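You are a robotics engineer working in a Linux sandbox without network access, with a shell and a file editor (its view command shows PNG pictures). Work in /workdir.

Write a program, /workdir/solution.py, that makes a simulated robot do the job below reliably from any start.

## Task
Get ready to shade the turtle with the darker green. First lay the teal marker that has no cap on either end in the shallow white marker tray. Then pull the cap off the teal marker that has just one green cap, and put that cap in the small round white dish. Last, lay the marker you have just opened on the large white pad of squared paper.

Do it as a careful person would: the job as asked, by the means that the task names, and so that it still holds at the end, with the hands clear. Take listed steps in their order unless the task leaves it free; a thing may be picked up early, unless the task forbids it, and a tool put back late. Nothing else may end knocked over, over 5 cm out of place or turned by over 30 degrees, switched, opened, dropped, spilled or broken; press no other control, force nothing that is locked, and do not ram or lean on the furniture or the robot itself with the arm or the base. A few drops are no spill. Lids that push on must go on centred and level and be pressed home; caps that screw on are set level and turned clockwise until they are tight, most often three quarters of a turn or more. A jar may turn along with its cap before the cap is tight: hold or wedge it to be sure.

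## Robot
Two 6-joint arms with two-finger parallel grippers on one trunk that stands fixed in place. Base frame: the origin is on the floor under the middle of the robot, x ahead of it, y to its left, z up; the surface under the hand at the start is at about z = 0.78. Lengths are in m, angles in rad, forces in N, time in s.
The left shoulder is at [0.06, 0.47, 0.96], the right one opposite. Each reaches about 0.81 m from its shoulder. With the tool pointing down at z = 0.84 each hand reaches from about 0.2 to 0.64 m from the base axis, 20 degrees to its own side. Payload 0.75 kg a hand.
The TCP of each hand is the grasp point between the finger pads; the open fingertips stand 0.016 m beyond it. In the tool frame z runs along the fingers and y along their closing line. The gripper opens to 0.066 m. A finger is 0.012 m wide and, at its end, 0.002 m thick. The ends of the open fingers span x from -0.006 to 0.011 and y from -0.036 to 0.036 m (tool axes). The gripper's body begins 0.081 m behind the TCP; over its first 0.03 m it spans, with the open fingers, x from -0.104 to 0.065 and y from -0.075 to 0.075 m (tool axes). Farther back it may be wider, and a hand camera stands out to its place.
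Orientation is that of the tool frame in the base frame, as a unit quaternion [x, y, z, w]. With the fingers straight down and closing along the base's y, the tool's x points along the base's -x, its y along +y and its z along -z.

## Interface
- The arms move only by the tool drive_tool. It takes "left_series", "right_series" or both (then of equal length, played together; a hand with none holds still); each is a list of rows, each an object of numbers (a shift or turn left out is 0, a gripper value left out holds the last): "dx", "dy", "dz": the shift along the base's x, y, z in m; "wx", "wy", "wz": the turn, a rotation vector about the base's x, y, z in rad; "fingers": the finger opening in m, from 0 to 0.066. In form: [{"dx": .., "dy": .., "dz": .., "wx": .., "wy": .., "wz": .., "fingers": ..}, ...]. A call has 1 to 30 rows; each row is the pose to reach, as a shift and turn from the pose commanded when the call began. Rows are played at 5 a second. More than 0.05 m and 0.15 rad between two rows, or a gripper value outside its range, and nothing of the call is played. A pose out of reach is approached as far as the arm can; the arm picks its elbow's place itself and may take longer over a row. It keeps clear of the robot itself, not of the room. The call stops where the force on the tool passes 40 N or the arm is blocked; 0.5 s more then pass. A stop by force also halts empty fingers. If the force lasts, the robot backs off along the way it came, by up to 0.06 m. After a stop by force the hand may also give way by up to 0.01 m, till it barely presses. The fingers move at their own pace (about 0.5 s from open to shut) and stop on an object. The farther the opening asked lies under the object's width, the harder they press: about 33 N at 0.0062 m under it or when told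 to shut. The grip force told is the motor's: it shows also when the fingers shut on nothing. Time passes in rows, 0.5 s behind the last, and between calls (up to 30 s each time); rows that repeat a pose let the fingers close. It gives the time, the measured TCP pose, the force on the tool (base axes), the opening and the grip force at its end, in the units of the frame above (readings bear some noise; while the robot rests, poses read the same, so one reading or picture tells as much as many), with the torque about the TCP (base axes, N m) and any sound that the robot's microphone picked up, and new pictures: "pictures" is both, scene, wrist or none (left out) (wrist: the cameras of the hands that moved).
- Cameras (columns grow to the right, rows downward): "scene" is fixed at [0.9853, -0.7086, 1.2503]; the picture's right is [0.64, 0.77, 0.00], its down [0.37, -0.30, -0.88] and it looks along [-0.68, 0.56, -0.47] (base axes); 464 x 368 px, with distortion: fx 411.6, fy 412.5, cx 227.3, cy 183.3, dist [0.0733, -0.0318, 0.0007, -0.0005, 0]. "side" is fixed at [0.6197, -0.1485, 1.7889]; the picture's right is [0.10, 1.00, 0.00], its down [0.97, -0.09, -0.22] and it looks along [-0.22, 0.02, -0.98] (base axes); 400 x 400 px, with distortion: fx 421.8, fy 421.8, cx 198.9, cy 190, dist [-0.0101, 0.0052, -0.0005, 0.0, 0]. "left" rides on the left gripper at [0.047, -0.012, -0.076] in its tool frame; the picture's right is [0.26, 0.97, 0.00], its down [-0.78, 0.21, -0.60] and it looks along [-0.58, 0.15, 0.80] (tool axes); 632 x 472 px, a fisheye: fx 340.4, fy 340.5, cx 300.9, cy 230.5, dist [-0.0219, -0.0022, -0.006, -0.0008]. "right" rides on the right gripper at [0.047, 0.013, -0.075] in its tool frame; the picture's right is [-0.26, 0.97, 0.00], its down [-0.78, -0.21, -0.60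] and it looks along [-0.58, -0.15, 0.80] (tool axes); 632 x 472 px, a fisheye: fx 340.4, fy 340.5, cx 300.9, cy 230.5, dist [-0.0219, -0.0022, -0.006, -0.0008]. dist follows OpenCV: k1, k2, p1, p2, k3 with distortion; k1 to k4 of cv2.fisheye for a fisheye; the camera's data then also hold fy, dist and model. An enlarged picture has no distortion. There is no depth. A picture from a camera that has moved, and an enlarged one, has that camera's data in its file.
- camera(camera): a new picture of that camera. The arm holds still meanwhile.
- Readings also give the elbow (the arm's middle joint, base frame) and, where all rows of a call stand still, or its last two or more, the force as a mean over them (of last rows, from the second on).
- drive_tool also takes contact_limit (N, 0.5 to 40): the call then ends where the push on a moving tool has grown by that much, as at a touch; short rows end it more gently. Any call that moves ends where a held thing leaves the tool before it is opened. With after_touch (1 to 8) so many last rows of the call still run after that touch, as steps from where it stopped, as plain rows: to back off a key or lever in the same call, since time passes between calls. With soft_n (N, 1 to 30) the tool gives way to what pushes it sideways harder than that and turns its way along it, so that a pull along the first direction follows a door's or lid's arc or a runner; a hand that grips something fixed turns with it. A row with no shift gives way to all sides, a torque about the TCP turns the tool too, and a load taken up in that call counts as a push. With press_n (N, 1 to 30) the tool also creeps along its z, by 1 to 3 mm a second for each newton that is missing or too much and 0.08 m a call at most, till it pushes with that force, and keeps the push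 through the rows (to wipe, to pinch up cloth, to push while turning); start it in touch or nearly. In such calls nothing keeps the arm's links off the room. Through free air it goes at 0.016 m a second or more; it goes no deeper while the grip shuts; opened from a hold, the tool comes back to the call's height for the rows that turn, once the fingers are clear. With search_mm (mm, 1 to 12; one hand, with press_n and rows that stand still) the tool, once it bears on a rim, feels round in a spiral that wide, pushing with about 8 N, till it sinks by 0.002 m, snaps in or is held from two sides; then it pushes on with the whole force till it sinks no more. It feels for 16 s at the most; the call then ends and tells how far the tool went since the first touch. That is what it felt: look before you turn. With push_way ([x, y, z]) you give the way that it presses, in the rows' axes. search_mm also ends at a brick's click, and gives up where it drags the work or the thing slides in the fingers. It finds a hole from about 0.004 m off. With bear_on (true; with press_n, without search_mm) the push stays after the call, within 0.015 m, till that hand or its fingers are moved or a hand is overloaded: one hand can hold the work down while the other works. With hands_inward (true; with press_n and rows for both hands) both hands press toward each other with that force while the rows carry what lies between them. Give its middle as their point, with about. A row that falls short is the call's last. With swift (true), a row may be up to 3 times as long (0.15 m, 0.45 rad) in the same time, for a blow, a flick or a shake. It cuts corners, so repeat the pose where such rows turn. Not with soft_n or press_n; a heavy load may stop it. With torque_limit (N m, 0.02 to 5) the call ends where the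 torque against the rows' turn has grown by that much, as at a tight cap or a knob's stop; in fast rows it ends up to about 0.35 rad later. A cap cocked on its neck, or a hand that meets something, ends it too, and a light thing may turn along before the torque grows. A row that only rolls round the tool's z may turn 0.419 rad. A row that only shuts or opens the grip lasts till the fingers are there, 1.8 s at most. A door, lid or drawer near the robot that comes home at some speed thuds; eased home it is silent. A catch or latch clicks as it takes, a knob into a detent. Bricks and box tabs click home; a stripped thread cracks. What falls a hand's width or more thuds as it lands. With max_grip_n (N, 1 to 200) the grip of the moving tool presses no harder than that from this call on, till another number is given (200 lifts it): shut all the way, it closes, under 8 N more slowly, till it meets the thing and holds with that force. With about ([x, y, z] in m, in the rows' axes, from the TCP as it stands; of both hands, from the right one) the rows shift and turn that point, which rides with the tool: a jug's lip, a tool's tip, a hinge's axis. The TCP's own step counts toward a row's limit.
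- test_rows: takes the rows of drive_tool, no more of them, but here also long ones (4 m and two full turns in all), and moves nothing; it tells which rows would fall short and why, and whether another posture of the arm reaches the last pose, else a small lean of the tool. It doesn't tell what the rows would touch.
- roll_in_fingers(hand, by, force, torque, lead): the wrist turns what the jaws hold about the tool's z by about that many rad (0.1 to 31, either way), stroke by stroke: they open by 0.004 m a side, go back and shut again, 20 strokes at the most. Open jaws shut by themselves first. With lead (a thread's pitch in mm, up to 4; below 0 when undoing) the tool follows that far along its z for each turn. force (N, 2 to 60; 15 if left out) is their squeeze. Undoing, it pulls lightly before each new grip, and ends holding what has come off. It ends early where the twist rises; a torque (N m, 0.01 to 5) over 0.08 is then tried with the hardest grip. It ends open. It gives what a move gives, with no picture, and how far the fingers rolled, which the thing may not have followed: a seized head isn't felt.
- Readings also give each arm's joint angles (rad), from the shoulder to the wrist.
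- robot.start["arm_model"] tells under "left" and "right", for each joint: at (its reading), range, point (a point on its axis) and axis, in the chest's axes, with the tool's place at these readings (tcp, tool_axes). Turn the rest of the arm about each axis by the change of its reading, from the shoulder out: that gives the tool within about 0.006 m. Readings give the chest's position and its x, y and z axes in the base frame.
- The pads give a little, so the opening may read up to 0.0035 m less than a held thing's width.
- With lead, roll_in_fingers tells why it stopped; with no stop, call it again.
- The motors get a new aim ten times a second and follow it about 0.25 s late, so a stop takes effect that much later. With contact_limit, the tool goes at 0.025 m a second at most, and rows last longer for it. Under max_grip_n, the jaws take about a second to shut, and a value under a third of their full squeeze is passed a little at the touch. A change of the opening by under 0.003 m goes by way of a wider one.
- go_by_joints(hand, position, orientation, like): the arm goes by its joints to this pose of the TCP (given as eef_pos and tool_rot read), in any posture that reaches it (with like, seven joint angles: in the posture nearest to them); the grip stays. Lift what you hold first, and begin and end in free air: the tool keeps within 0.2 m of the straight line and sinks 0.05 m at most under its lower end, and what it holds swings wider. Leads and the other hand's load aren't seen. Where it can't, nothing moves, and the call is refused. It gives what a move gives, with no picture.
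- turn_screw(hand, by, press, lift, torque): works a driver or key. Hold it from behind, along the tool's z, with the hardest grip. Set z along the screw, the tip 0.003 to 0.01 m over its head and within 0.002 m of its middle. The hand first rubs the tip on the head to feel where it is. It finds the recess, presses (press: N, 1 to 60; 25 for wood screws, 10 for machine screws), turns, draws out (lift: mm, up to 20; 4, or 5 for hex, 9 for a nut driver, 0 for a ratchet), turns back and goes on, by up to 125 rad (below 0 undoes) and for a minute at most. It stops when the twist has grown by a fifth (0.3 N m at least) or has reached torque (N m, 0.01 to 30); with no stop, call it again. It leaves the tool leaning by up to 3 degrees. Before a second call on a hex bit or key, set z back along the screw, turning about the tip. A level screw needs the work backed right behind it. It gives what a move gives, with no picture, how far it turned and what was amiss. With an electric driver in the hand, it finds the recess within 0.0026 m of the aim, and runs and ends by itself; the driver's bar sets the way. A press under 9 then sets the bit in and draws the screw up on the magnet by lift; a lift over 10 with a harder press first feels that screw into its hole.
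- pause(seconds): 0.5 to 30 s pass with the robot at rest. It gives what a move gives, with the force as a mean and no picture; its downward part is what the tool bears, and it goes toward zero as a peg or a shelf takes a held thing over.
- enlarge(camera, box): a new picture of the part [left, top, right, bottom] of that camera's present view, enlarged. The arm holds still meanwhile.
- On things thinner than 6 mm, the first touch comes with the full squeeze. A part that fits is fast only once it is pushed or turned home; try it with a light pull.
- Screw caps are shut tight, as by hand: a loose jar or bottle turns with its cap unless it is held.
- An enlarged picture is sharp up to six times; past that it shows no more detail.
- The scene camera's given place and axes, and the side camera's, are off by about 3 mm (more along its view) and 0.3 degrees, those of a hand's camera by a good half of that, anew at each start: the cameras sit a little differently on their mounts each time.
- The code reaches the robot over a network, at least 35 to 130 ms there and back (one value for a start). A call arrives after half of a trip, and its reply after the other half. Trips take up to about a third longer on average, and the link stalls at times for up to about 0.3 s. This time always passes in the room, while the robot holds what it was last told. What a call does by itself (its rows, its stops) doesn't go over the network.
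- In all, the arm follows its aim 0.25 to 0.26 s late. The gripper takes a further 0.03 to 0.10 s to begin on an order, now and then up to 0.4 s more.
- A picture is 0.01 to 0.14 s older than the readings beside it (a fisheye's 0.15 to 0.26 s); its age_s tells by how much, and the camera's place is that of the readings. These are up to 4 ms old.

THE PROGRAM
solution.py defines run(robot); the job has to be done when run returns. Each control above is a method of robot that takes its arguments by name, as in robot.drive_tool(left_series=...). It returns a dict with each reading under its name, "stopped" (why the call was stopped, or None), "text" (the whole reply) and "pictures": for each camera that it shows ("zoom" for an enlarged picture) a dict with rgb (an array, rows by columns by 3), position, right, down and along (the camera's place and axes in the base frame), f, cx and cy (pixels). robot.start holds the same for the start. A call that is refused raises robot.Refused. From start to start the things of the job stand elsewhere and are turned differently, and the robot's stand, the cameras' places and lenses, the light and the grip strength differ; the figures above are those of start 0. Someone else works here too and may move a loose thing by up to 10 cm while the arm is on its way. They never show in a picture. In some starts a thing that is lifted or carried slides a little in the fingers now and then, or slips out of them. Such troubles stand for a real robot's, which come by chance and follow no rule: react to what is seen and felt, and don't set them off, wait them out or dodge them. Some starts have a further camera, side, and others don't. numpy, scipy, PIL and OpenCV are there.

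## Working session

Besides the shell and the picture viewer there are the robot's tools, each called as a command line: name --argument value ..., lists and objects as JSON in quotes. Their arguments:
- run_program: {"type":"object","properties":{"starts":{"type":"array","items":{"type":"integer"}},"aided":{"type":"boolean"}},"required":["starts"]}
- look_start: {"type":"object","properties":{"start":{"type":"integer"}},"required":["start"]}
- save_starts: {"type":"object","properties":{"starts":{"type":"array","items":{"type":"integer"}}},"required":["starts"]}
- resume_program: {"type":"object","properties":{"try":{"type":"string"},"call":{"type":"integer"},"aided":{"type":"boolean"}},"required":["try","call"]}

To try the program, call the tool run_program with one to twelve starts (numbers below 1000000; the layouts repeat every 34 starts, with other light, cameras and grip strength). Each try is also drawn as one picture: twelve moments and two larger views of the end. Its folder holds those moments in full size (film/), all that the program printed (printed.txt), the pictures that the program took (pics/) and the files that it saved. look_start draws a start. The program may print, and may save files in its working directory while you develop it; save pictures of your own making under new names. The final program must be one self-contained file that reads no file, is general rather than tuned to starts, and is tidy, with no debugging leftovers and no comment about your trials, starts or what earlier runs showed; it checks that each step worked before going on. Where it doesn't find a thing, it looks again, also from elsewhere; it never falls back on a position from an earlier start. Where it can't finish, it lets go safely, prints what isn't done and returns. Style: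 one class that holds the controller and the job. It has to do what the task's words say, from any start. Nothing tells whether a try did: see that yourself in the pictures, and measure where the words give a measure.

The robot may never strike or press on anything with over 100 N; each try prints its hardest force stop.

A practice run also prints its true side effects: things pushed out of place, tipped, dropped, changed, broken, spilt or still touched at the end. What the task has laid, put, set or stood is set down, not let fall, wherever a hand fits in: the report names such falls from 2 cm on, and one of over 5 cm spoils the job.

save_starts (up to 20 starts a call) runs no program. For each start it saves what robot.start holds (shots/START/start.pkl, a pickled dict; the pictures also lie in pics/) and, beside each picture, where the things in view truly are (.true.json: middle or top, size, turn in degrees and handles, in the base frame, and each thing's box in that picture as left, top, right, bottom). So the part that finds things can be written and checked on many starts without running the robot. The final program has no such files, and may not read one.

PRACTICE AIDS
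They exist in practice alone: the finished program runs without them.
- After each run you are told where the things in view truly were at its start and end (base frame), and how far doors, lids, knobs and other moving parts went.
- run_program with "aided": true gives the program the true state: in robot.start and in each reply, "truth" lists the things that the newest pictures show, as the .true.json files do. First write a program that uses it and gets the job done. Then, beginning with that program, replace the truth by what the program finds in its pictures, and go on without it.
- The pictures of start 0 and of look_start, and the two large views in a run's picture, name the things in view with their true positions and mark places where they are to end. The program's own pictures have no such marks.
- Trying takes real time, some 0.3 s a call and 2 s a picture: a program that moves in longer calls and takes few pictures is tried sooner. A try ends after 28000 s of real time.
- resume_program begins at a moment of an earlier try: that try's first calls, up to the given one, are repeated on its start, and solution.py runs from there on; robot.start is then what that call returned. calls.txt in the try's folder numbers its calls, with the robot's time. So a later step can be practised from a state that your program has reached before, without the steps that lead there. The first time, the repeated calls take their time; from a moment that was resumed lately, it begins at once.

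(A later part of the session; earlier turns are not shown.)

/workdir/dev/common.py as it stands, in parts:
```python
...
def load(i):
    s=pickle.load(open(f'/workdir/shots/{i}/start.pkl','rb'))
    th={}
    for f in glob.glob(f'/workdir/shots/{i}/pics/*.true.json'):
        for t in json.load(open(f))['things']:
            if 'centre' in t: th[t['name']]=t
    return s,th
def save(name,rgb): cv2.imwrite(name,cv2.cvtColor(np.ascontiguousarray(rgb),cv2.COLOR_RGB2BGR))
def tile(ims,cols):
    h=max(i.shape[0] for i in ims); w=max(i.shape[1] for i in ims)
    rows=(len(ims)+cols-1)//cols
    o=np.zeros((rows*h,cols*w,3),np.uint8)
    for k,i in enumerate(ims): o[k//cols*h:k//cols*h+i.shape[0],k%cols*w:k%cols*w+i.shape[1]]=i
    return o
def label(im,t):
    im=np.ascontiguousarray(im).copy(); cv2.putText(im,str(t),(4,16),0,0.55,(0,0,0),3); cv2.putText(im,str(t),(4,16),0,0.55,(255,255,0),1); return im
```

```bash
cd /workdir && cat runs/006_start0/printed.txt | cut -c1-220 | head -150; ls runs/006_start0
```

```text
   move left [ 320.  300. 1030.] err [-0.4  0.1 -1.6] [ 0.3 -0.4  0.2] F [13.6, -10.3, 4.0] op 0.0662 t 3.6
   move right [ 360. -380. 1030.] err [ 1.1  1.  -3.5] [-0.3  0.5 -0.2] F [1.0, 1.8, 6.6] op 0.0659 t 3.6
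look 0 right [ 362.5 -372.2 1026.8] [357.0, 0.31, 1.66] scene [-1.9  0.7  2.   1.5  1.9  0.6] off [-0.9 -0.  -0.3  3.1 -0.7  0.6] seat [-0.6  2.  -0.5] loc [ 0. -0.  0.]
look 1 left [ 315.   287.2 1032.3] [206.0, 0.29, 8.03] scene [-3.2 -0.5 -1.4  0.6  2.4  4.2] off [-2.  -0.1 -0.2  6.5 -0.6 -1.2] seat [ 3.1  0.7 -1.6] loc [0.  0.1 0. ]
   move left [330. 100. 980.] err [ 0.7  0.2 -2.1] [-0.1  0.2 -0.3] F [-10.9, 13.0, -2.9] op 0.0662 t 17.2
   move right [ 480. -270. 1000.] err [ 1.   0.6 -1.1] [-0.1  0.1  0.1] F [-24.1, -11.9, -9.3] op 0.0659 t 17.2
look 2 left [330.  100.3 979.4] [219.0, 0.3, 1.72] scene [-1.8 -1.2 -0.7  0.2  2.9  5. ] off [-1.9 -0.4 -0.1  6.5 -0.7 -1.1] seat [ 3.1  0.7 -1.6] loc [-0.1  0.2  0.2]
look 3 right [ 479.6 -266.1 1000.1] [207.0, 0.31, 3.97] scene [-1.4  0.4 -0.9  0.2  3.   4.3] off [-1.5  0.1 -0.1  2.8 -0.9 -0.2] seat [-0.6  1.8 -0.4] loc [-0.7  0.   0.1]
   move left [ 300.  280. 1000.] err [-2.1  1.2 -1.2] [-0.   0.3  0.1] F [12.5, -7.2, 1.2] op 0.0662 t 30.5
   move right [ 380. -140.  980.] err [ 1.4 -0.1  0. ] [-0.2  0.1  0.4] F [18.7, 12.1, 2.6] op 0.0659 t 30.5
look 4 left [298.4 281.4 998.3] [240.0, 0.37, 1.38] scene [-1.3  0.5 -1.1  0.   3.1  4.3] off [-2.1 -0.3 -0.1  6.5 -0.7 -1.5] seat [ 2.9  0.9 -1.7] loc [-0.1  0.4  0.1]
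look 5 right [ 378.1 -141.6  980. ] [198.0, 0.25, 10.19] scene [-2.5  0.1 -0.8 -0.   3.1  2.5] off [-1.4 -0.1  0.3  2.9 -0.9  0. ] seat [-1.2  1.7 -0.6] loc [-0.6 -1.1  0.1]
   move right [ 370. -135.  880.] err [ 0.1  0.4 -1. ] [-0.1  0.2  0.2] F [3.0, 2.0, 7.0] op 0.0659 t 43.1
look 6 right [ 370.1 -134.1  878.8] [160.0, 0.28, 0.6] scene [-2.7 -0.  -0.7 -0.1  3.1  2.3] off [-1.4 -0.1  0.4  2.8 -0.9  0.1] seat [-1.3  1.7 -0.7] loc [-0.1 -0.2  0.3]
   move right [ 370. -135.  810.] err [ 1.2  0.4 -0.2] [-0.2 -0.1  0.2] F [3.7, 2.8, 7.0] op 0.0399 t 49.9
look 7 right [ 371.1 -134.6  809.7] [63.0, 0.13, 0.69] scene [-2.6 -0.4 -0.5 -0.1  3.1  2.1] off [-1.4 -0.2  0.4  2.8 -0.9  0.1] seat [-1.3  1.7 -0.7] loc [ 0.  -0.   0.2]
   move right [ 370. -135.  790.] err [-0.3  0.3 -1. ] [0.  0.4 0.1] F [4.1, 2.2, 5.7] op 0.0399 t 54.2
   move right [ 370. -135.  782.] err [ 0.4  0.2 -0.7] [0.3 0.2 0.1] F [3.4, 0.2, 11.0] op 0.0395 t 56.0
look 8 right [ 369.8 -135.   781.3] [46.0, 0.38, 0.7] scene [-2.6 -0.5 -0.5 -0.1  3.1  2. ] off [-1.4 -0.2  0.4  2.9 -0.9  0.1] seat [-1.3  1.7 -0.7] loc [-0.3 -0.2  0.2]
grip 0.0124 32.8
look 9 right [ 372.3 -135.8  781.3] [59.0, 0.17, 0.37] scene [-2.6 -0.6 -0.4 -0.1  3.1  1.9] off [-1.4 -0.2  0.4  2.9 -0.9  0.1] seat [-1.3  1.7 -0.8] loc [-0.1 -0.2  0.3]
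   move right [ 370. -135.  820.] err [-2.3  0.9 -1.7] [-0.2  0.1 -0.1] F [-0.8, -1.9, -9.6] op 0.0124 t 63.9
look 10 right [ 367.5 -133.7  818.6] [91.0, 0.14, 0.14] scene [-2.7 -0.7 -0.4 -0.1  3.1  1.8] off [-1.4 -0.2  0.4  2.9 -0.9  0.1] seat [-1.3  1.7 -0.8] loc [-0.1 -0.1  0.2]
   move right [ 380. -318.  820.] err [-3.  -0.3 -3.8] [-0.4  0.3 -0. ] F [-17.1, -5.1, 1.2] op 0.0124 t 71.0
   move right [ 380. -318.  820.] err [-0.4 -0.3 -1.6] [-0.4  0.1  0.1] F [-3.0, -1.4, -9.4] op 0.0124 t 72.6
look 11 right [ 381.1 -318.1  818.8] [59.0, 0.26, 0.66] scene [-2.8 -0.7 -0.4 -0.1  3.   1.7] off [-1.4 -0.2  0.4  2.9 -0.9  0.1] seat [-1.4  1.6 -0.8] loc [ 0.4 -0.2 -0. ]
   move right [ 380. -318.  793.] err [-1.4 -1.3 -2.9] [-0.5  0.3 -0.1] F [5.0, 0.9, 6.0] op 0.0124 t 77.0
   move right [ 380. -318.  785.] err [-2.1 -0.7 -0. ] [-0.   0.3  0. ] F [-3.2, -0.6, 11.1] op 0.0124 t 78.8
look 12 right [ 377.9 -318.5  785. ] [18.0, 0.37, 0.46] scene [-2.8 -0.8 -0.3 -0.1  3.   1.6] off [-1.4 -0.2  0.4  2.9 -0.9  0.1] seat [-1.4  1.6 -0.8] loc [ 0.4 -0.1  0. ]
   move right [ 380. -318.  880.] err [-1.6 -0.1 -2.6] [0.  0.2 0.6] F [-1.6, -1.2, -8.9] op 0.0298 t 85.5
look 13 right [ 378.4 -317.6  879.1] [141.0, 0.29, 0.22] scene [-2.8 -0.8 -0.3 -0.   3.   1.5] off [-1.3 -0.2  0.4  2.9 -0.9  0.1] seat [-1.4  1.6 -0.8] loc [ 0.1  0.1 -0. ]
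   move right [450.  -37.5 880. ] err [-0.4  0.6  0.4] [ 0.1 -0.5  0.3] F [-15.9, -14.5, 0.0] op 0.066 t 95.2
look 14 right [448.7 -36.7 880.8] [305.0, 0.18, 2.79] scene [-2.3 -0.8 -0.1 -0.1  3.1  1.3] off [-1.3 -0.2  0.3  2.8 -0.8  0.2] seat [-1.5  1.6 -0.8] loc [-0.9 -0.2  0. ]
   move right [450.  -37.5 810. ] err [-0.5 -0.2 -1. ] [-0.   0.1 -0.3] F [-0.1, 0.8, 4.9] op 0.0401 t 103.2
look 15 right [449.6 -37.6 808.8] [127.0, 0.1, 2.15] scene [-2.  -0.9  0.1 -0.1  3.1  1.1] off [-1.3 -0.1  0.2  2.8 -0.8  0.2] seat [-1.5  1.6 -0.8] loc [-0.8 -0.3  0.2]
   move right [450.  -37.5 790. ] err [ 0.  -0.7  1.2] [ 0.1 -0.2 -0.1] F [4.4, 3.8, 6.1] op 0.0401 t 108.1
   move right [450.  -37.5 782. ] err [0.8 0.6 2.4] [ 0.3 -0.4  0.1] F [-7.3, -5.9, 5.1] op 0.0401 t 109.9
look 16 right [451.  -36.5 784. ] [82.0, 0.15, 1.41] scene [-1.8 -0.9  0.2 -0.1  3.1  1. ] off [-1.3 -0.1  0.2  2.8 -0.8  0.2] seat [-1.5  1.6 -0.9] loc [-0.7 -0.1 -0. ]
grip 0.0121 32.9
look 17 right [451.4 -36.  784. ] [86.0, 0.12, 0.96] scene [-1.7 -0.8  0.3 -0.2  3.1  1. ] off [-1.3 -0.1  0.2  2.8 -0.8  0.2] seat [-1.5  1.6 -0.9] loc [-0.6 -0.1 -0.1]
   move right [450.  -37.5 820. ] err [-0.5 -0.7 -1.4] [ 0.1 -0.1  0. ] F [2.7, 2.1, -8.0] op 0.0123 t 118.0
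look 18 right [449.7 -38.1 819.1] [160.0, 0.12, 0.76] scene [-1.5 -0.9  0.4 -0.2  3.1  1. ] off [-1.3 -0.1  0.1  2.8 -0.8  0.3] seat [-1.5  1.6 -1. ] loc [-0.5 -0.2 -0. ]
   move right [380. -70. 820.] err [-1.   0.2  0.1] [-0.3  0.1  0.1] F [14.3, 13.0, -5.4] op 0.0123 t 123.8
look 19 right [379.4 -69.8 820.3] [91.0, 0.23, 0.17] scene [-1.5 -0.9  0.4 -0.2  3.1  0.9] off [-1.3 -0.1  0.2  2.8 -0.8  0.3] seat [-1.5  1.6 -1. ] loc [ 0.1 -0.1  0.1]
   move left [379.4  61.2 888.3] err [ 0.1 -0.7 -5.3] [-0.1  0.8 -0.1] F [-11.6, 13.7, 1.0] op 0.0662 t 130.2
look 20 left [376.9  57.3 883.2] [201.0, 0.18, 9.44] scene [-1.3 -1.4  0.4 -0.2  3.1  1.1] off [-2.3 -0.4 -0.   6.4 -0.6 -1.9] seat [ 2.3  1.6 -2. ] loc [-1.3  0.4 -0.2]
   move left [379.4  21.2 843.3] err [ 1.   0.9 -5.7] [ 0.5  0.7 -0.1] F [-12.0, 15.1, 2.0] op 0.0398 t 138.3
   move left [379.4  21.2 843.3] err [ 1.7 -1.8 -5.2] [0.2 0.  0.3] F [13.6, -15.3, -3.1] op 0.0398 t 139.9
   move left [379.4  21.2 843.3] err [-0.1 -0.1 -3.2] [0.2 0.  0.3] F [12.3, -16.1, -4.3] op 0.0398 t 141.5
   move left [379.4  21.2 843.3] err [-1.3  1.  -2.4] [ 0.4  0.4 -0.1] F [3.9, -6.0, -7.3] op 0.0398 t 143.1
look 21 left [377.9  21.4 841.7] [144.0, 0.23, 4.26] scene [-1.2 -1.5  0.4 -0.2  3.1  1.3] off [-2.2 -0.5  0.   6.3 -0.7 -1.8] seat [ 2.1  1.6 -2.2] loc [-1.   0.3  0.1]
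look 22 right [379.2 -70.5 824. ] [98.0, 0.15, 0.34] scene [-1.2 -1.6  0.4 -0.2  3.1  1.2] off [-1.4 -0.1  0.2  2.8 -0.8  0.1] seat [-1.7  1.5 -1. ] loc [ 0.1 -0.3  0.1]
   move left [379.4   1.2 818.3] err [-1.4 -0.8 -1.7] [ 0.1  0.5 -0. ] F [-10.8, 15.6, 3.2] op 0.0398 t 151.8
   move left [379.4   1.2 818.3] err [ 0.1 -1.2 -2. ] [-0.1  0.   0. ] F [12.9, -17.2, -4.6] op 0.0398 t 153.4
   move left [379.4   1.2 818.3] err [-1.1  2.  -4.8] [ 0.4  0.3 -0.1] F [13.6, -19.1, -5.0] op 0.0398 t 155.0
   move left [379.4   1.2 818.3] err [ 1.6 -0.1 -0.6] [ 0.2 -0.3 -0.1] F [-1.9, 2.7, -9.6] op 0.0398 t 156.8
look 23 left [381.1   0.6 818.4] [115.0, 0.16, 2.62] scene [-1.1 -1.7  0.4 -0.3  3.1  1.4] off [-2.1 -0.5  0.   6.3 -0.7 -1.7] seat [ 2.   1.7 -2.3] loc [-0.9  0.3  0.1]
look 24 right [379.4 -70.2 825.5] [98.0, 0.15, 0.27] scene [-1.2 -1.7  0.4 -0.3  3.1  1.4] off [-1.4 -0.1  0.2  2.8 -0.8  0.1] seat [-1.7  1.4 -1. ] loc [-0.2 -0.2 -0. ]
[ 0.4 -0.   0.8]
grip 0.013 32.5
look 25 left [381.   -1.4 821.2] [85.0, 0.21, 0.92] scene [-1.1 -1.7  0.4 -0.3  3.   1.5] off [-2.1 -0.5  0.1  6.3 -0.7 -1.7] seat [ 1.9  1.7 -2.3] loc [-0.5  0.   0.1]
   move left [379.4   9.2 818.3] err [-0.4  2.2 -7.5] [ 0.5  0.  -0.1] F [15.2, -19.5, 0.0] op 0.0129 t 168.4
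   move right [380. -72. 820.] err [-2.2 -0.6 -5.5] [-0.3  0.7  0.3] F [-6.1, -4.6, 4.6] op 0.0123 t 168.4

   move left [379.4  17.2 818.3] err [-1.4  2.4 -4.8] [0.5 0.2 0.3] F [14.5, -18.2, 0.5] op 0.0129 t 170.5
   move right [380. -74. 820.] err [-1.3 -0.6 -5.1] [-0.7  0.5  0.4] F [6.2, 7.1, -6.6] op 0.0123 t 170.5

   move left [379.4  25.2 818.3] err [ 0.4  1.1 -1.8] [0.  0.1 0.1] F [13.5, -15.8, 0.6] op 0.0129 t 172.4
   move right [380. -76. 820.] err [ 0.8  0.2 -1.6] [ 0.  -0.  -0.1] F [12.9, 11.3, -5.9] op 0.0123 t 172.4

   move left [379.4  33.2 818.3] err [-0.5  0.9 -2. ] [0.1 0.1 0.2] F [13.5, -16.7, 0.4] op 0.0129 t 174.2
   move right [380. -78. 820.] err [ 0.5  0.2 -1.3] [0.1 0.1 0.2] F [10.6, 11.8, -8.5] op 0.0123 t 174.2

   move left [379.4  41.2 818.3] err [-0.3  1.8 -1.7] [ 0.2 -0.1 -0.1] F [14.0, -17.4, -1.0] op 0.0129 t 176.1
   move right [380. -80. 820.] err [ 0.5 -0.4 -1.3] [ 0.1 -0.1 -0. ] F [12.9, 12.1, -6.7] op 0.0123 t 176.1

look 26 left [379.1  42.9 817.2] [83.0, 0.24, 0.99] scene [-1.  -1.7  0.5 -0.3  3.   1.5] off [-2.1 -0.5  0.1  6.3 -0.7 -1.7] seat [ 1.9  1.7 -2.3] loc [-0.3 -0.1  0.4]
look 27 right [380.2 -81.2 818.9] [98.0, 0.21, 0.17] scene [-1.1 -1.7  0.5 -0.3  3.   1.5] off [-1.4 -0.1  0.2  2.8 -0.8  0.1] seat [-1.7  1.4 -1.1] loc [-0.1 -0.2 -0. ]
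   move left [379.4  51.2 828.3] err [-0.3  0.2 -2.6] [ 0.2 -0.1 -0.2] F [12.0, -15.8, -6.0] op 0.0129 t 184.4
   move right [ 380. -160.  820.] err [ 1.4  0.1 -2.4] [-0.1 -0.3 -0.2] F [11.8, 9.5, -8.3] op 0.0123 t 184.4
   move left [317. 202. 828.] err [ 1.9 -0.7 -0.1] [ 0.1 -0.2  0.1] F [10.5, -10.3, -7.6] op 0.0129 t 188.2
   move left [317. 202. 828.] err [-1.   1.5 -0.6] [-0.3  0.1  0.1] F [12.2, -7.9, -7.9] op 0.0129 t 189.8
look 28 left [316.8 203.3 827.1] [54.0, 0.11, 1.6] scene [-0.8 -2.   0.6 -0.3  3.   1.6] off [-2.1 -0.5 -0.   6.3 -0.7 -1.6] seat [ 1.9  1.6 -2.2] loc [ 0.7 -0.1  0. ]
   move left [317. 202. 795.] err [-3.4  1.2 -3.7] [0.4 0.5 0.2] F [3.8, -2.3, 8.1] op 0.0129 t 194.4
   move left [317. 202. 787.] err [-0.6 -1.4  2.8] [-0.4  0.1  0. ] F [-9.2, 6.7, 15.6] op 0.0129 t 196.2
look 29 left [316.7 200.3 789.8] 0 scene [-0.8 -2.   0.6 -0.3  3.   1.6] off [-2.1 -0.5 -0.   6.3 -0.7 -1.6] seat [ 1.9  1.6 -2.2] loc [ 0.7 -0.1  0. ]
   move left [317. 202. 880.] err [-3.6  3.  -2.4] [ 0.5  0.3 -0.1] F [0.0, -1.6, -10.0] op 0.0238 t 202.0
look 30 left [313.6 204.3 878.7] [151.0, 0.15, 0.7] scene [-0.7 -2.1  0.6 -0.3  3.   1.7] off [-2.1 -0.5 -0.1  6.3 -0.6 -1.6] seat [ 1.9  1.6 -2.2] loc [ 0.3 -0.1 -0. ]
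   move left [ 300.  280. 1000.] err [-2.   1.9 -1.5] [ 0.5 -0.1 -0.2] F [-1.0, -1.6, -10.6] op 0.0662 t 209.0
   move right [ 644. -244.  820.] err [ 1.2  1.5 -1.9] [-0.   0.1  0.1] F [-27.0, -6.4, 1.6] op 0.0123 t 214.3
   move right [ 644. -244.  820.] err [ 2.1  0.6 -1.4] [ 0.2 -0.1  0.2] F [26.2, 6.9, -2.5] op 0.0123 t 215.9
   move right [ 644. -244.  820.] err [-1.4 -0.3 -7.9] [ 0.   0.5 -0.1] F [30.6, 6.8, -5.3] op 0.0123 t 217.5
   move right [ 644. -244.  820.] err [-0.8  0.3 -3.9] [-0.4  0.5 -0.2] F [-2.0, -0.1, -8.0] op 0.0123 t 219.1
look 31 right [ 643.3 -242.2  817.4] [82.0, 0.18, 5.01] scene [-1.9 -2.7  0.5 -0.3  3.   0.7] off [-1.4 -0.2  0.4  2.8 -0.9  0.1] seat [-1.7  1.3 -1. ] loc [ 0.2  0.8 -0.1]
   move right [ 644. -244.  794.] err [ 0.4 -0.8  2.5] [-0.  -0.3 -0.1] F [5.3, 1.8, 4.6] op 0.0123 t 223.4
   move right [ 644. -244.  786.] err [1.3 0.1 2.6] [ 0.1 -0.5  0.2] F [-10.9, -3.4, 3.4] op 0.0123 t 225.5
look 32 right [ 645.  -244.   788.8] [22.0, 0.11, 3.1] scene [-2.4 -3.1  0.6 -0.3  3.1  0.2] off [-1.4 -0.3  0.5  2.8 -0.9  0.1] seat [-1.6  1.2 -1. ] loc [0.  0.8 0.2]
   move right [ 644. -244.  880.] err [-2.4  0.8 -2.1] [0.2 0.1 0.2] F [-3.0, -1.2, -8.8] op 0.0302 t 232.1
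look 33 right [ 643.  -244.   880.9] [186.0, 0.15, 1.13] scene [-2.5 -3.1  0.6 -0.3  3.1  0.2] off [-1.4 -0.3  0.5  2.8 -0.9  0.1] seat [-1.6  1.2 -1. ] loc [0.1 0.1 0. ]
   move right [ 420. -300. 1000.] err [ 0.8 -1.   1.2] [0.3 0.4 0. ] F [17.9, 7.3, 2.4] op 0.0658 t 241.3
look 34 right [ 421.2 -301.  1001.2] [314.0, 0.31, 1.52] scene [-2.6 -2.9  0.5 -0.3  3.   0.1] off [-1.4 -0.3  0.5  2.8 -0.9  0.1] seat [-1.6  1.2 -1. ] loc [ 0.7 -0.   0.1]
calls.txt
film
film.png
pics
printed.txt
solution.py
views.pkl
```

View /workdir/runs/006_start0/film.png

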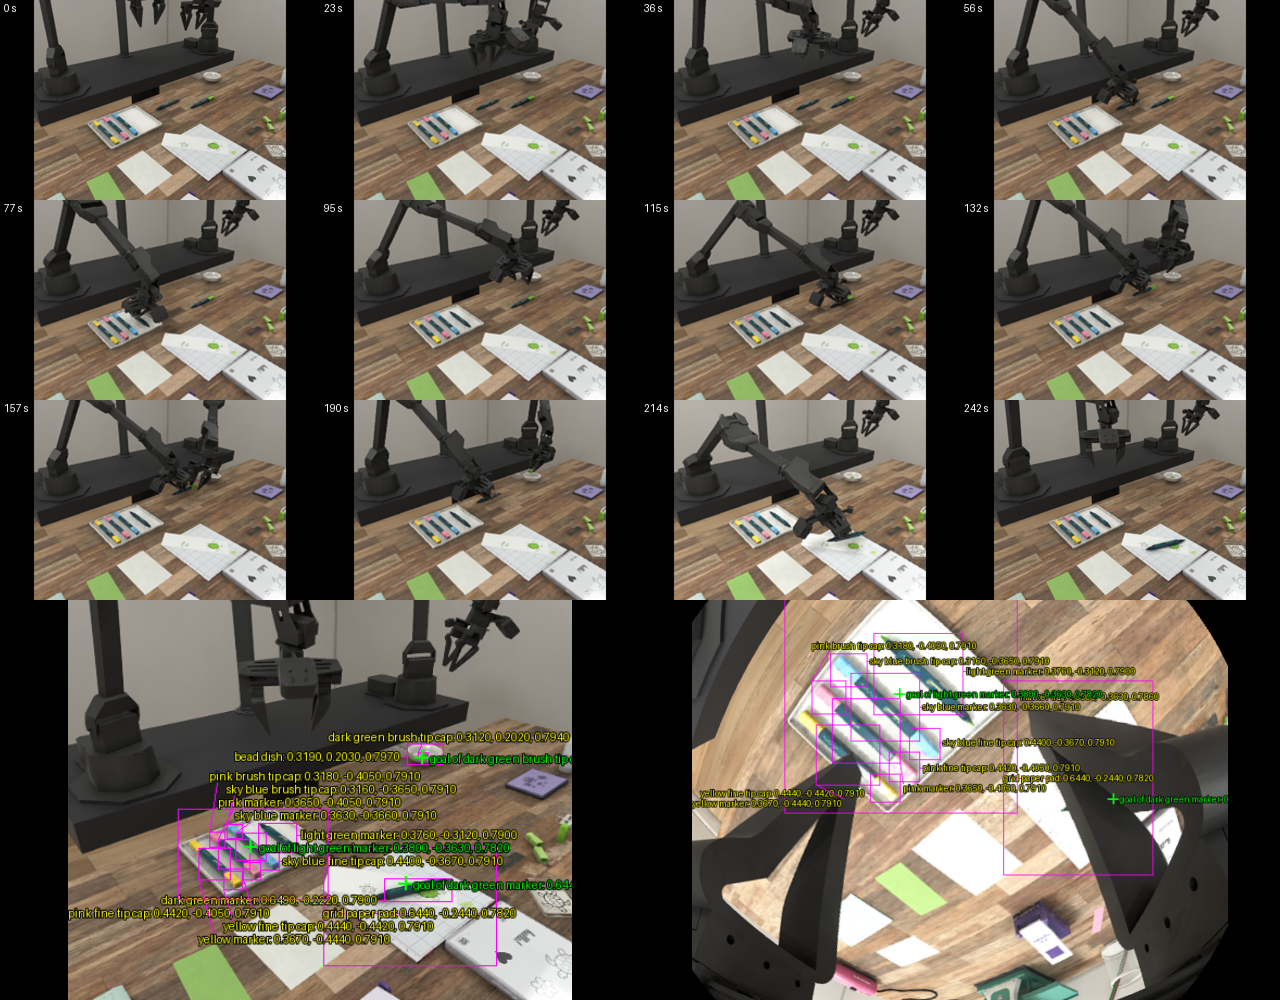

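```bash
cd /workdir && cat dev/common.py; cat runs/006_start0/calls.txt | head -30 | cut -c1-200; ls runs/006_start0/pics | head -80; cat shots/0/pics/000_scene.true.json | head -c 3000
```

```text
import pickle, json, glob, numpy as np, cv2
def load(i):
    s=pickle.load(open(f'/workdir/shots/{i}/start.pkl','rb'))
    th={}
    for f in glob.glob(f'/workdir/shots/{i}/pics/*.true.json'):
        for t in json.load(open(f))['things']:
            if 'centre' in t: th[t['name']]=t
    return s,th
def save(name,rgb): cv2.imwrite(name,cv2.cvtColor(np.ascontiguousarray(rgb),cv2.COLOR_RGB2BGR))
def tile(ims,cols):
    h=max(i.shape[0] for i in ims); w=max(i.shape[1] for i in ims)
    rows=(len(ims)+cols-1)//cols
    o=np.zeros((rows*h,cols*w,3),np.uint8)
    for k,i in enumerate(ims): o[k//cols*h:k//cols*h+i.shape[0],k%cols*w:k%cols*w+i.shape[1]]=i
    return o
def label(im,t):
    im=np.ascontiguousarray(im).copy(); cv2.putText(im,str(t),(4,16),0,0.55,(0,0,0),3); cv2.putText(im,str(t),(4,16),0,0.55,(255,255,0),1); return im
1 3.6 s drive_tool
2 4.0 s enlarge
3 4.0 s enlarge
4 4.1 s enlarge
5 6.9 s pause
6 6.9 s camera
7 11.3 s pause
8 11.4 s camera
9 17.2 s drive_tool
10 18.2 s pause
11 18.3 s camera
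12 22.8 s pause
13 22.8 s camera
14 30.5 s drive_tool
15 31.6 s pause
16 31.6 s camera
17 36.0 s pause
18 36.0 s camera
19 43.1 s drive_tool
20 44.2 s pause
21 44.2 s camera
22 47.9 s drive_tool
23 49.9 s drive_tool
24 51.0 s pause
25 51.0 s camera
26 54.2 s drive_tool
27 56.0 s drive_tool
28 57.1 s pause
29 57.1 s camera
30 59.5 s drive_tool
000_left.json
000_left.png
000_right.json
000_right.png
000_scene.json
000_scene.png
000_side.json
000_side.png
002_zoom.json
002_zoom.png
003_zoom.json
003_zoom.png
004_zoom.json
004_zoom.png
007_right.json
007_right.png
009_left.json
009_left.png
013_left.json
013_left.png
016_right.json
016_right.png
020_left.json
020_left.png
023_right.json
023_right.png
027_right.json
027_right.png
032_right.json
032_right.png
037_right.json
037_right.png
040_right.json
040_right.png
044_right.json
044_right.png
049_right.json
049_right.png
054_right.json
054_right.png
060_right.json
060_right.png
064_right.json
064_right.png
069_right.json
069_right.png
074_right.json
074_right.png
078_right.json
078_right.png
081_right.json
081_right.png
085_right.json
085_right.png
090_left.json
090_left.png
097_left.json
097_left.png
100_right.json
100_right.png
107_left.json
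107_left.png
109_right.json
109_right.png
112_left.json
112_left.png
120_left.json
120_left.png
123_right.json
123_right.png
125_side.json
125_side.png
130_left.json
130_left.png
134_left.json
134_left.png
140_left.json
140_left.png
148_right.json
148_right.png
{"time_s": 0.0, "things": [{"name": "light green marker", "centre": [0.37, -0.135, 0.786], "size": [0.013, 0.013, 0.118], "yaw": 0.0, "tilt": 90, "foot_top_z": [0.78, 0.793], "box": [231, 182, 270, 201]}, {"name": "marker tray", "top": [0.38, -0.37, 0.782], "size": [0.2, 0.17], "yaw": 90.0}, {"name": "dark green marker", "centre": [0.45, -0.015, 0.787], "size": [0.013, 0.013, 0.118], "yaw": 0.0, "tilt": 90, "foot_top_z": [0.78, 0.793], "box": [293, 180, 323, 198]}, {"name": "dark green brush tip cap", "centre": [0.45, 0.032, 0.787], "size": [0.014, 0.013, 0.035], "yaw": 0.0, "tilt": 90, "foot_top_z": [0.78, 0.794], "box": [320, 176, 332, 187]}, {"name": "bead dish", "top": [0.317, 0.202, 0.787], "size": [0.044, 0.044], "yaw": -168.0}, {"name": "grid paper pad", "centre": [0.644, -0.244, 0.782], "size": [0.188, 0.189, 0.004], "yaw": 1.0, "tilt": 0, "foot_top_z": [0.78, 0.784], "box": [235, 227, 394, 336]}, {"name": "bead dish", "centre": [0.317, 0.202, 0.797], "size": [0.09, 0.088, 0.033], "yaw": -168.0, "tilt": 0, "foot_top_z": [0.78, 0.813], "box": [311, 132, 345, 151]}, {"name": "sky blue brush tip cap", "centre": [0.316, -0.371, 0.791], "size": [0.014, 0.013, 0.035], "yaw": 89.0, "tilt": 90, "foot_top_z": [0.784, 0.797], "box": [144, 207, 158, 220]}, {"name": "sky blue marker", "centre": [0.363, -0.372, 0.791], "size": [0.013, 0.013, 0.118], "yaw": 89.0, "tilt": 90, "foot_top_z": [0.784, 0.797], "box": [152, 214, 180, 240]}, {"name": "marker tray", "centre": [0.38, -0.37, 0.786], "size": [0.21, 0.18, 0.012], "yaw":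 90.0, "tilt": 0, "foot_top_z": [0.78, 0.792], "box": [98, 193, 236, 277]}, {"name": "pink brush tip cap", "centre": [0.318, -0.411, 0.791], "size": [0.014, 0.013, 0.035], "yaw": 90.0, "tilt": 90, "foot_top_z": [0.784, 0.797], "box": [127, 214, 141, 228]}, {"name": "sky blue fine tip cap", "centre": [0.44, -0.373, 0.791], "size": [0.014, 0.013, 0.035], "yaw": -91.0, "tilt": 90, "foot_top_z": [0.784, 0.797], "box": [175, 233, 191, 250]}, {"name": "pink marker", "centre": [0.365, -0.411, 0.791], "size": [0.013, 0.013, 0.118], "yaw": 90.0, "tilt": 90, "foot_top_z": [0.784, 0.797], "box": [135, 222, 164, 248]}, {"name": "yellow brush tip cap", "centre": [0.32, -0.451, 0.791], "size": [0.014, 0.013, 0.035], "yaw": 91.0, "tilt": 90, "foot_top_z": [0.784, 0.797], "box": [108, 222, 122, 236]}, {"name": "pink fine tip cap", "centre": [0.442, -0.411, 0.791], "size": [0.014, 0.013, 0.035], "yaw": -90.0, "tilt": 90, "foot_top_z": [0.784, 0.797], "box": [158, 241, 175, 258]}, {"name": "yellow marker", "centre": [0.367, -0.45, 0.791], "size": [0.013, 0.013, 0.118], "yaw": 91.0, "tilt": 90, "foot_top_z": [0.784, 0.797], "box": [116, 229, 146, 257]}]}
```

```bash
cd /workdir/dev && cat > v1.py <<'E'
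import pickle,numpy as np,cv2
from common import *
V=pickle.load(open('../runs/006_start0/views.pkl','rb'))
for n,idx in enumerate([range(0,12),range(12,24),range(24,35)]):
    save(f'/tmp/v{n}.png',tile([label(cv2.resize(V[i]['v']['rgb'],None,fx=.7,fy=.7,interpolation=cv2.INTER_AREA),f"{i} {V[i]['hand']}") for i in idx],4))
for i,v in enumerate(V):
    t=v['truth']; print(i,[ (t[n]['centre']) for n in ('marker tray','light green marker','dark green marker','dark green brush tip cap','bead dish')])
E
python3 v1.py
```

```text
0 [[0.38, -0.37, 0.786], [0.37, -0.135, 0.786], [0.45, -0.015, 0.787], [0.45, 0.032, 0.787], [0.317, 0.202, 0.797]]
1 [[0.38, -0.37, 0.786], [0.37, -0.135, 0.786], [0.45, -0.015, 0.787], [0.45, 0.032, 0.787], [0.317, 0.202, 0.797]]
2 [[0.38, -0.37, 0.786], [0.37, -0.135, 0.786], [0.45, -0.015, 0.787], [0.45, 0.032, 0.787], [0.317, 0.202, 0.797]]
3 [[0.38, -0.37, 0.786], [0.37, -0.135, 0.786], [0.45, -0.015, 0.787], [0.45, 0.032, 0.787], [0.317, 0.202, 0.797]]
4 [[0.38, -0.37, 0.786], [0.37, -0.135, 0.786], [0.45, -0.015, 0.787], [0.45, 0.032, 0.787], [0.317, 0.202, 0.797]]
5 [[0.38, -0.37, 0.786], [0.37, -0.135, 0.786], [0.45, -0.015, 0.787], [0.45, 0.032, 0.787], [0.317, 0.202, 0.797]]
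6 [[0.38, -0.37, 0.786], [0.37, -0.135, 0.786], [0.45, -0.015, 0.787], [0.45, 0.032, 0.787], [0.317, 0.202, 0.797]]
7 [[0.38, -0.37, 0.786], [0.37, -0.135, 0.786], [0.45, -0.015, 0.787], [0.45, 0.032, 0.787], [0.317, 0.202, 0.797]]
8 [[0.38, -0.37, 0.786], [0.37, -0.135, 0.786], [0.45, -0.015, 0.787], [0.45, 0.032, 0.787], [0.317, 0.202, 0.797]]
9 [[0.38, -0.37, 0.786], [0.369, -0.135, 0.787], [0.45, -0.015, 0.787], [0.45, 0.032, 0.787], [0.317, 0.202, 0.797]]
10 [[0.38, -0.37, 0.786], [0.364, -0.133, 0.824], [0.45, -0.015, 0.787], [0.45, 0.032, 0.787], [0.317, 0.202, 0.797]]
11 [[0.38, -0.37, 0.786], [0.379, -0.317, 0.824], [0.45, -0.015, 0.787], [0.45, 0.032, 0.787], [0.317, 0.202, 0.797]]
12 [[0.38, -0.37, 0.786], [0.376, -0.318, 0.79], [0.45, -0.015, 0.787], [0.45, 0.032, 0.787], [0.317, 0.202, 0.797]]
13 [[0.38, -0.363, 0.786], [0.376, -0.312, 0.79], [0.45, -0.015, 0.787], [0.45, 0.032, 0.787], [0.317, 0.202, 0.797]]
14 [[0.38, -0.363, 0.786], [0.376, -0.312, 0.79], [0.45, -0.015, 0.787], [0.45, 0.032, 0.787], [0.317, 0.202, 0.797]]
15 [[0.38, -0.363, 0.786], [0.376, -0.312, 0.79], [0.45, -0.015, 0.787], [0.45, 0.032, 0.787], [0.317, 0.202, 0.797]]
16 [[0.38, -0.363, 0.786], [0.376, -0.312, 0.79], [0.45, -0.015, 0.787], [0.45, 0.032, 0.787], [0.317, 0.202, 0.797]]
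17 [[0.38, -0.363, 0.786], [0.376, -0.312, 0.79], [0.448, -0.015, 0.787], [0.448, 0.032, 0.787], [0.317, 0.202, 0.797]]
18 [[0.38, -0.363, 0.786], [0.376, -0.312, 0.79], [0.446, -0.017, 0.822], [0.446, 0.03, 0.822], [0.317, 0.202, 0.797]]
19 [[0.38, -0.363, 0.786], [0.376, -0.312, 0.79], [0.375, -0.049, 0.823], [0.375, -0.002, 0.822], [0.317, 0.202, 0.797]]
20 [[0.38, -0.363, 0.786], [0.376, -0.312, 0.79], [0.374, -0.049, 0.824], [0.374, -0.002, 0.823], [0.317, 0.202, 0.797]]
21 [[0.38, -0.363, 0.786], [0.376, -0.312, 0.79], [0.374, -0.049, 0.826], [0.374, -0.002, 0.826], [0.317, 0.202, 0.797]]
22 [[0.38, -0.363, 0.786], [0.376, -0.312, 0.79], [0.374, -0.049, 0.826], [0.374, -0.002, 0.826], [0.317, 0.202, 0.797]]
23 [[0.38, -0.363, 0.786], [0.376, -0.312, 0.79], [0.374, -0.048, 0.828], [0.374, -0.002, 0.828], [0.317, 0.202, 0.797]]
24 [[0.38, -0.363, 0.786], [0.376, -0.312, 0.79], [0.374, -0.048, 0.828], [0.374, -0.002, 0.828], [0.317, 0.202, 0.797]]
25 [[0.38, -0.363, 0.786], [0.376, -0.312, 0.79], [0.376, -0.049, 0.829], [0.376, -0.002, 0.829], [0.317, 0.202, 0.797]]
26 [[0.38, -0.363, 0.786], [0.376, -0.312, 0.79], [0.376, -0.058, 0.821], [0.374, 0.042, 0.824], [0.317, 0.202, 0.797]]
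27 [[0.38, -0.363, 0.786], [0.376, -0.312, 0.79], [0.376, -0.059, 0.822], [0.374, 0.043, 0.825], [0.317, 0.202, 0.797]]
28 [[0.38, -0.363, 0.786], [0.376, -0.312, 0.79], [0.376, -0.138, 0.821], [0.312, 0.203, 0.835], [0.317, 0.202, 0.797]]
29 [[0.38, -0.363, 0.786], [0.376, -0.312, 0.79], [0.376, -0.139, 0.822], [0.311, 0.2, 0.797], [0.317, 0.202, 0.797]]
30 [[0.38, -0.363, 0.786], [0.376, -0.312, 0.79], [0.375, -0.14, 0.822], [0.312, 0.202, 0.794], [0.319, 0.203, 0.797]]
31 [[0.38, -0.363, 0.786], [0.376, -0.312, 0.79], [0.647, -0.22, 0.82], [0.312, 0.202, 0.794], [0.319, 0.203, 0.797]]
32 [[0.38, -0.363, 0.786], [0.376, -0.312, 0.79], [0.649, -0.222, 0.791], [0.312, 0.202, 0.794], [0.319, 0.203, 0.797]]
33 [[0.38, -0.363, 0.786], [0.376, -0.312, 0.79], [0.649, -0.222, 0.79], [0.312, 0.202, 0.794], [0.319, 0.203, 0.797]]
34 [[0.38, -0.363, 0.786], [0.376, -0.312, 0.79], [0.649, -0.222, 0.79], [0.312, 0.202, 0.794], [0.319, 0.203, 0.797]]
```

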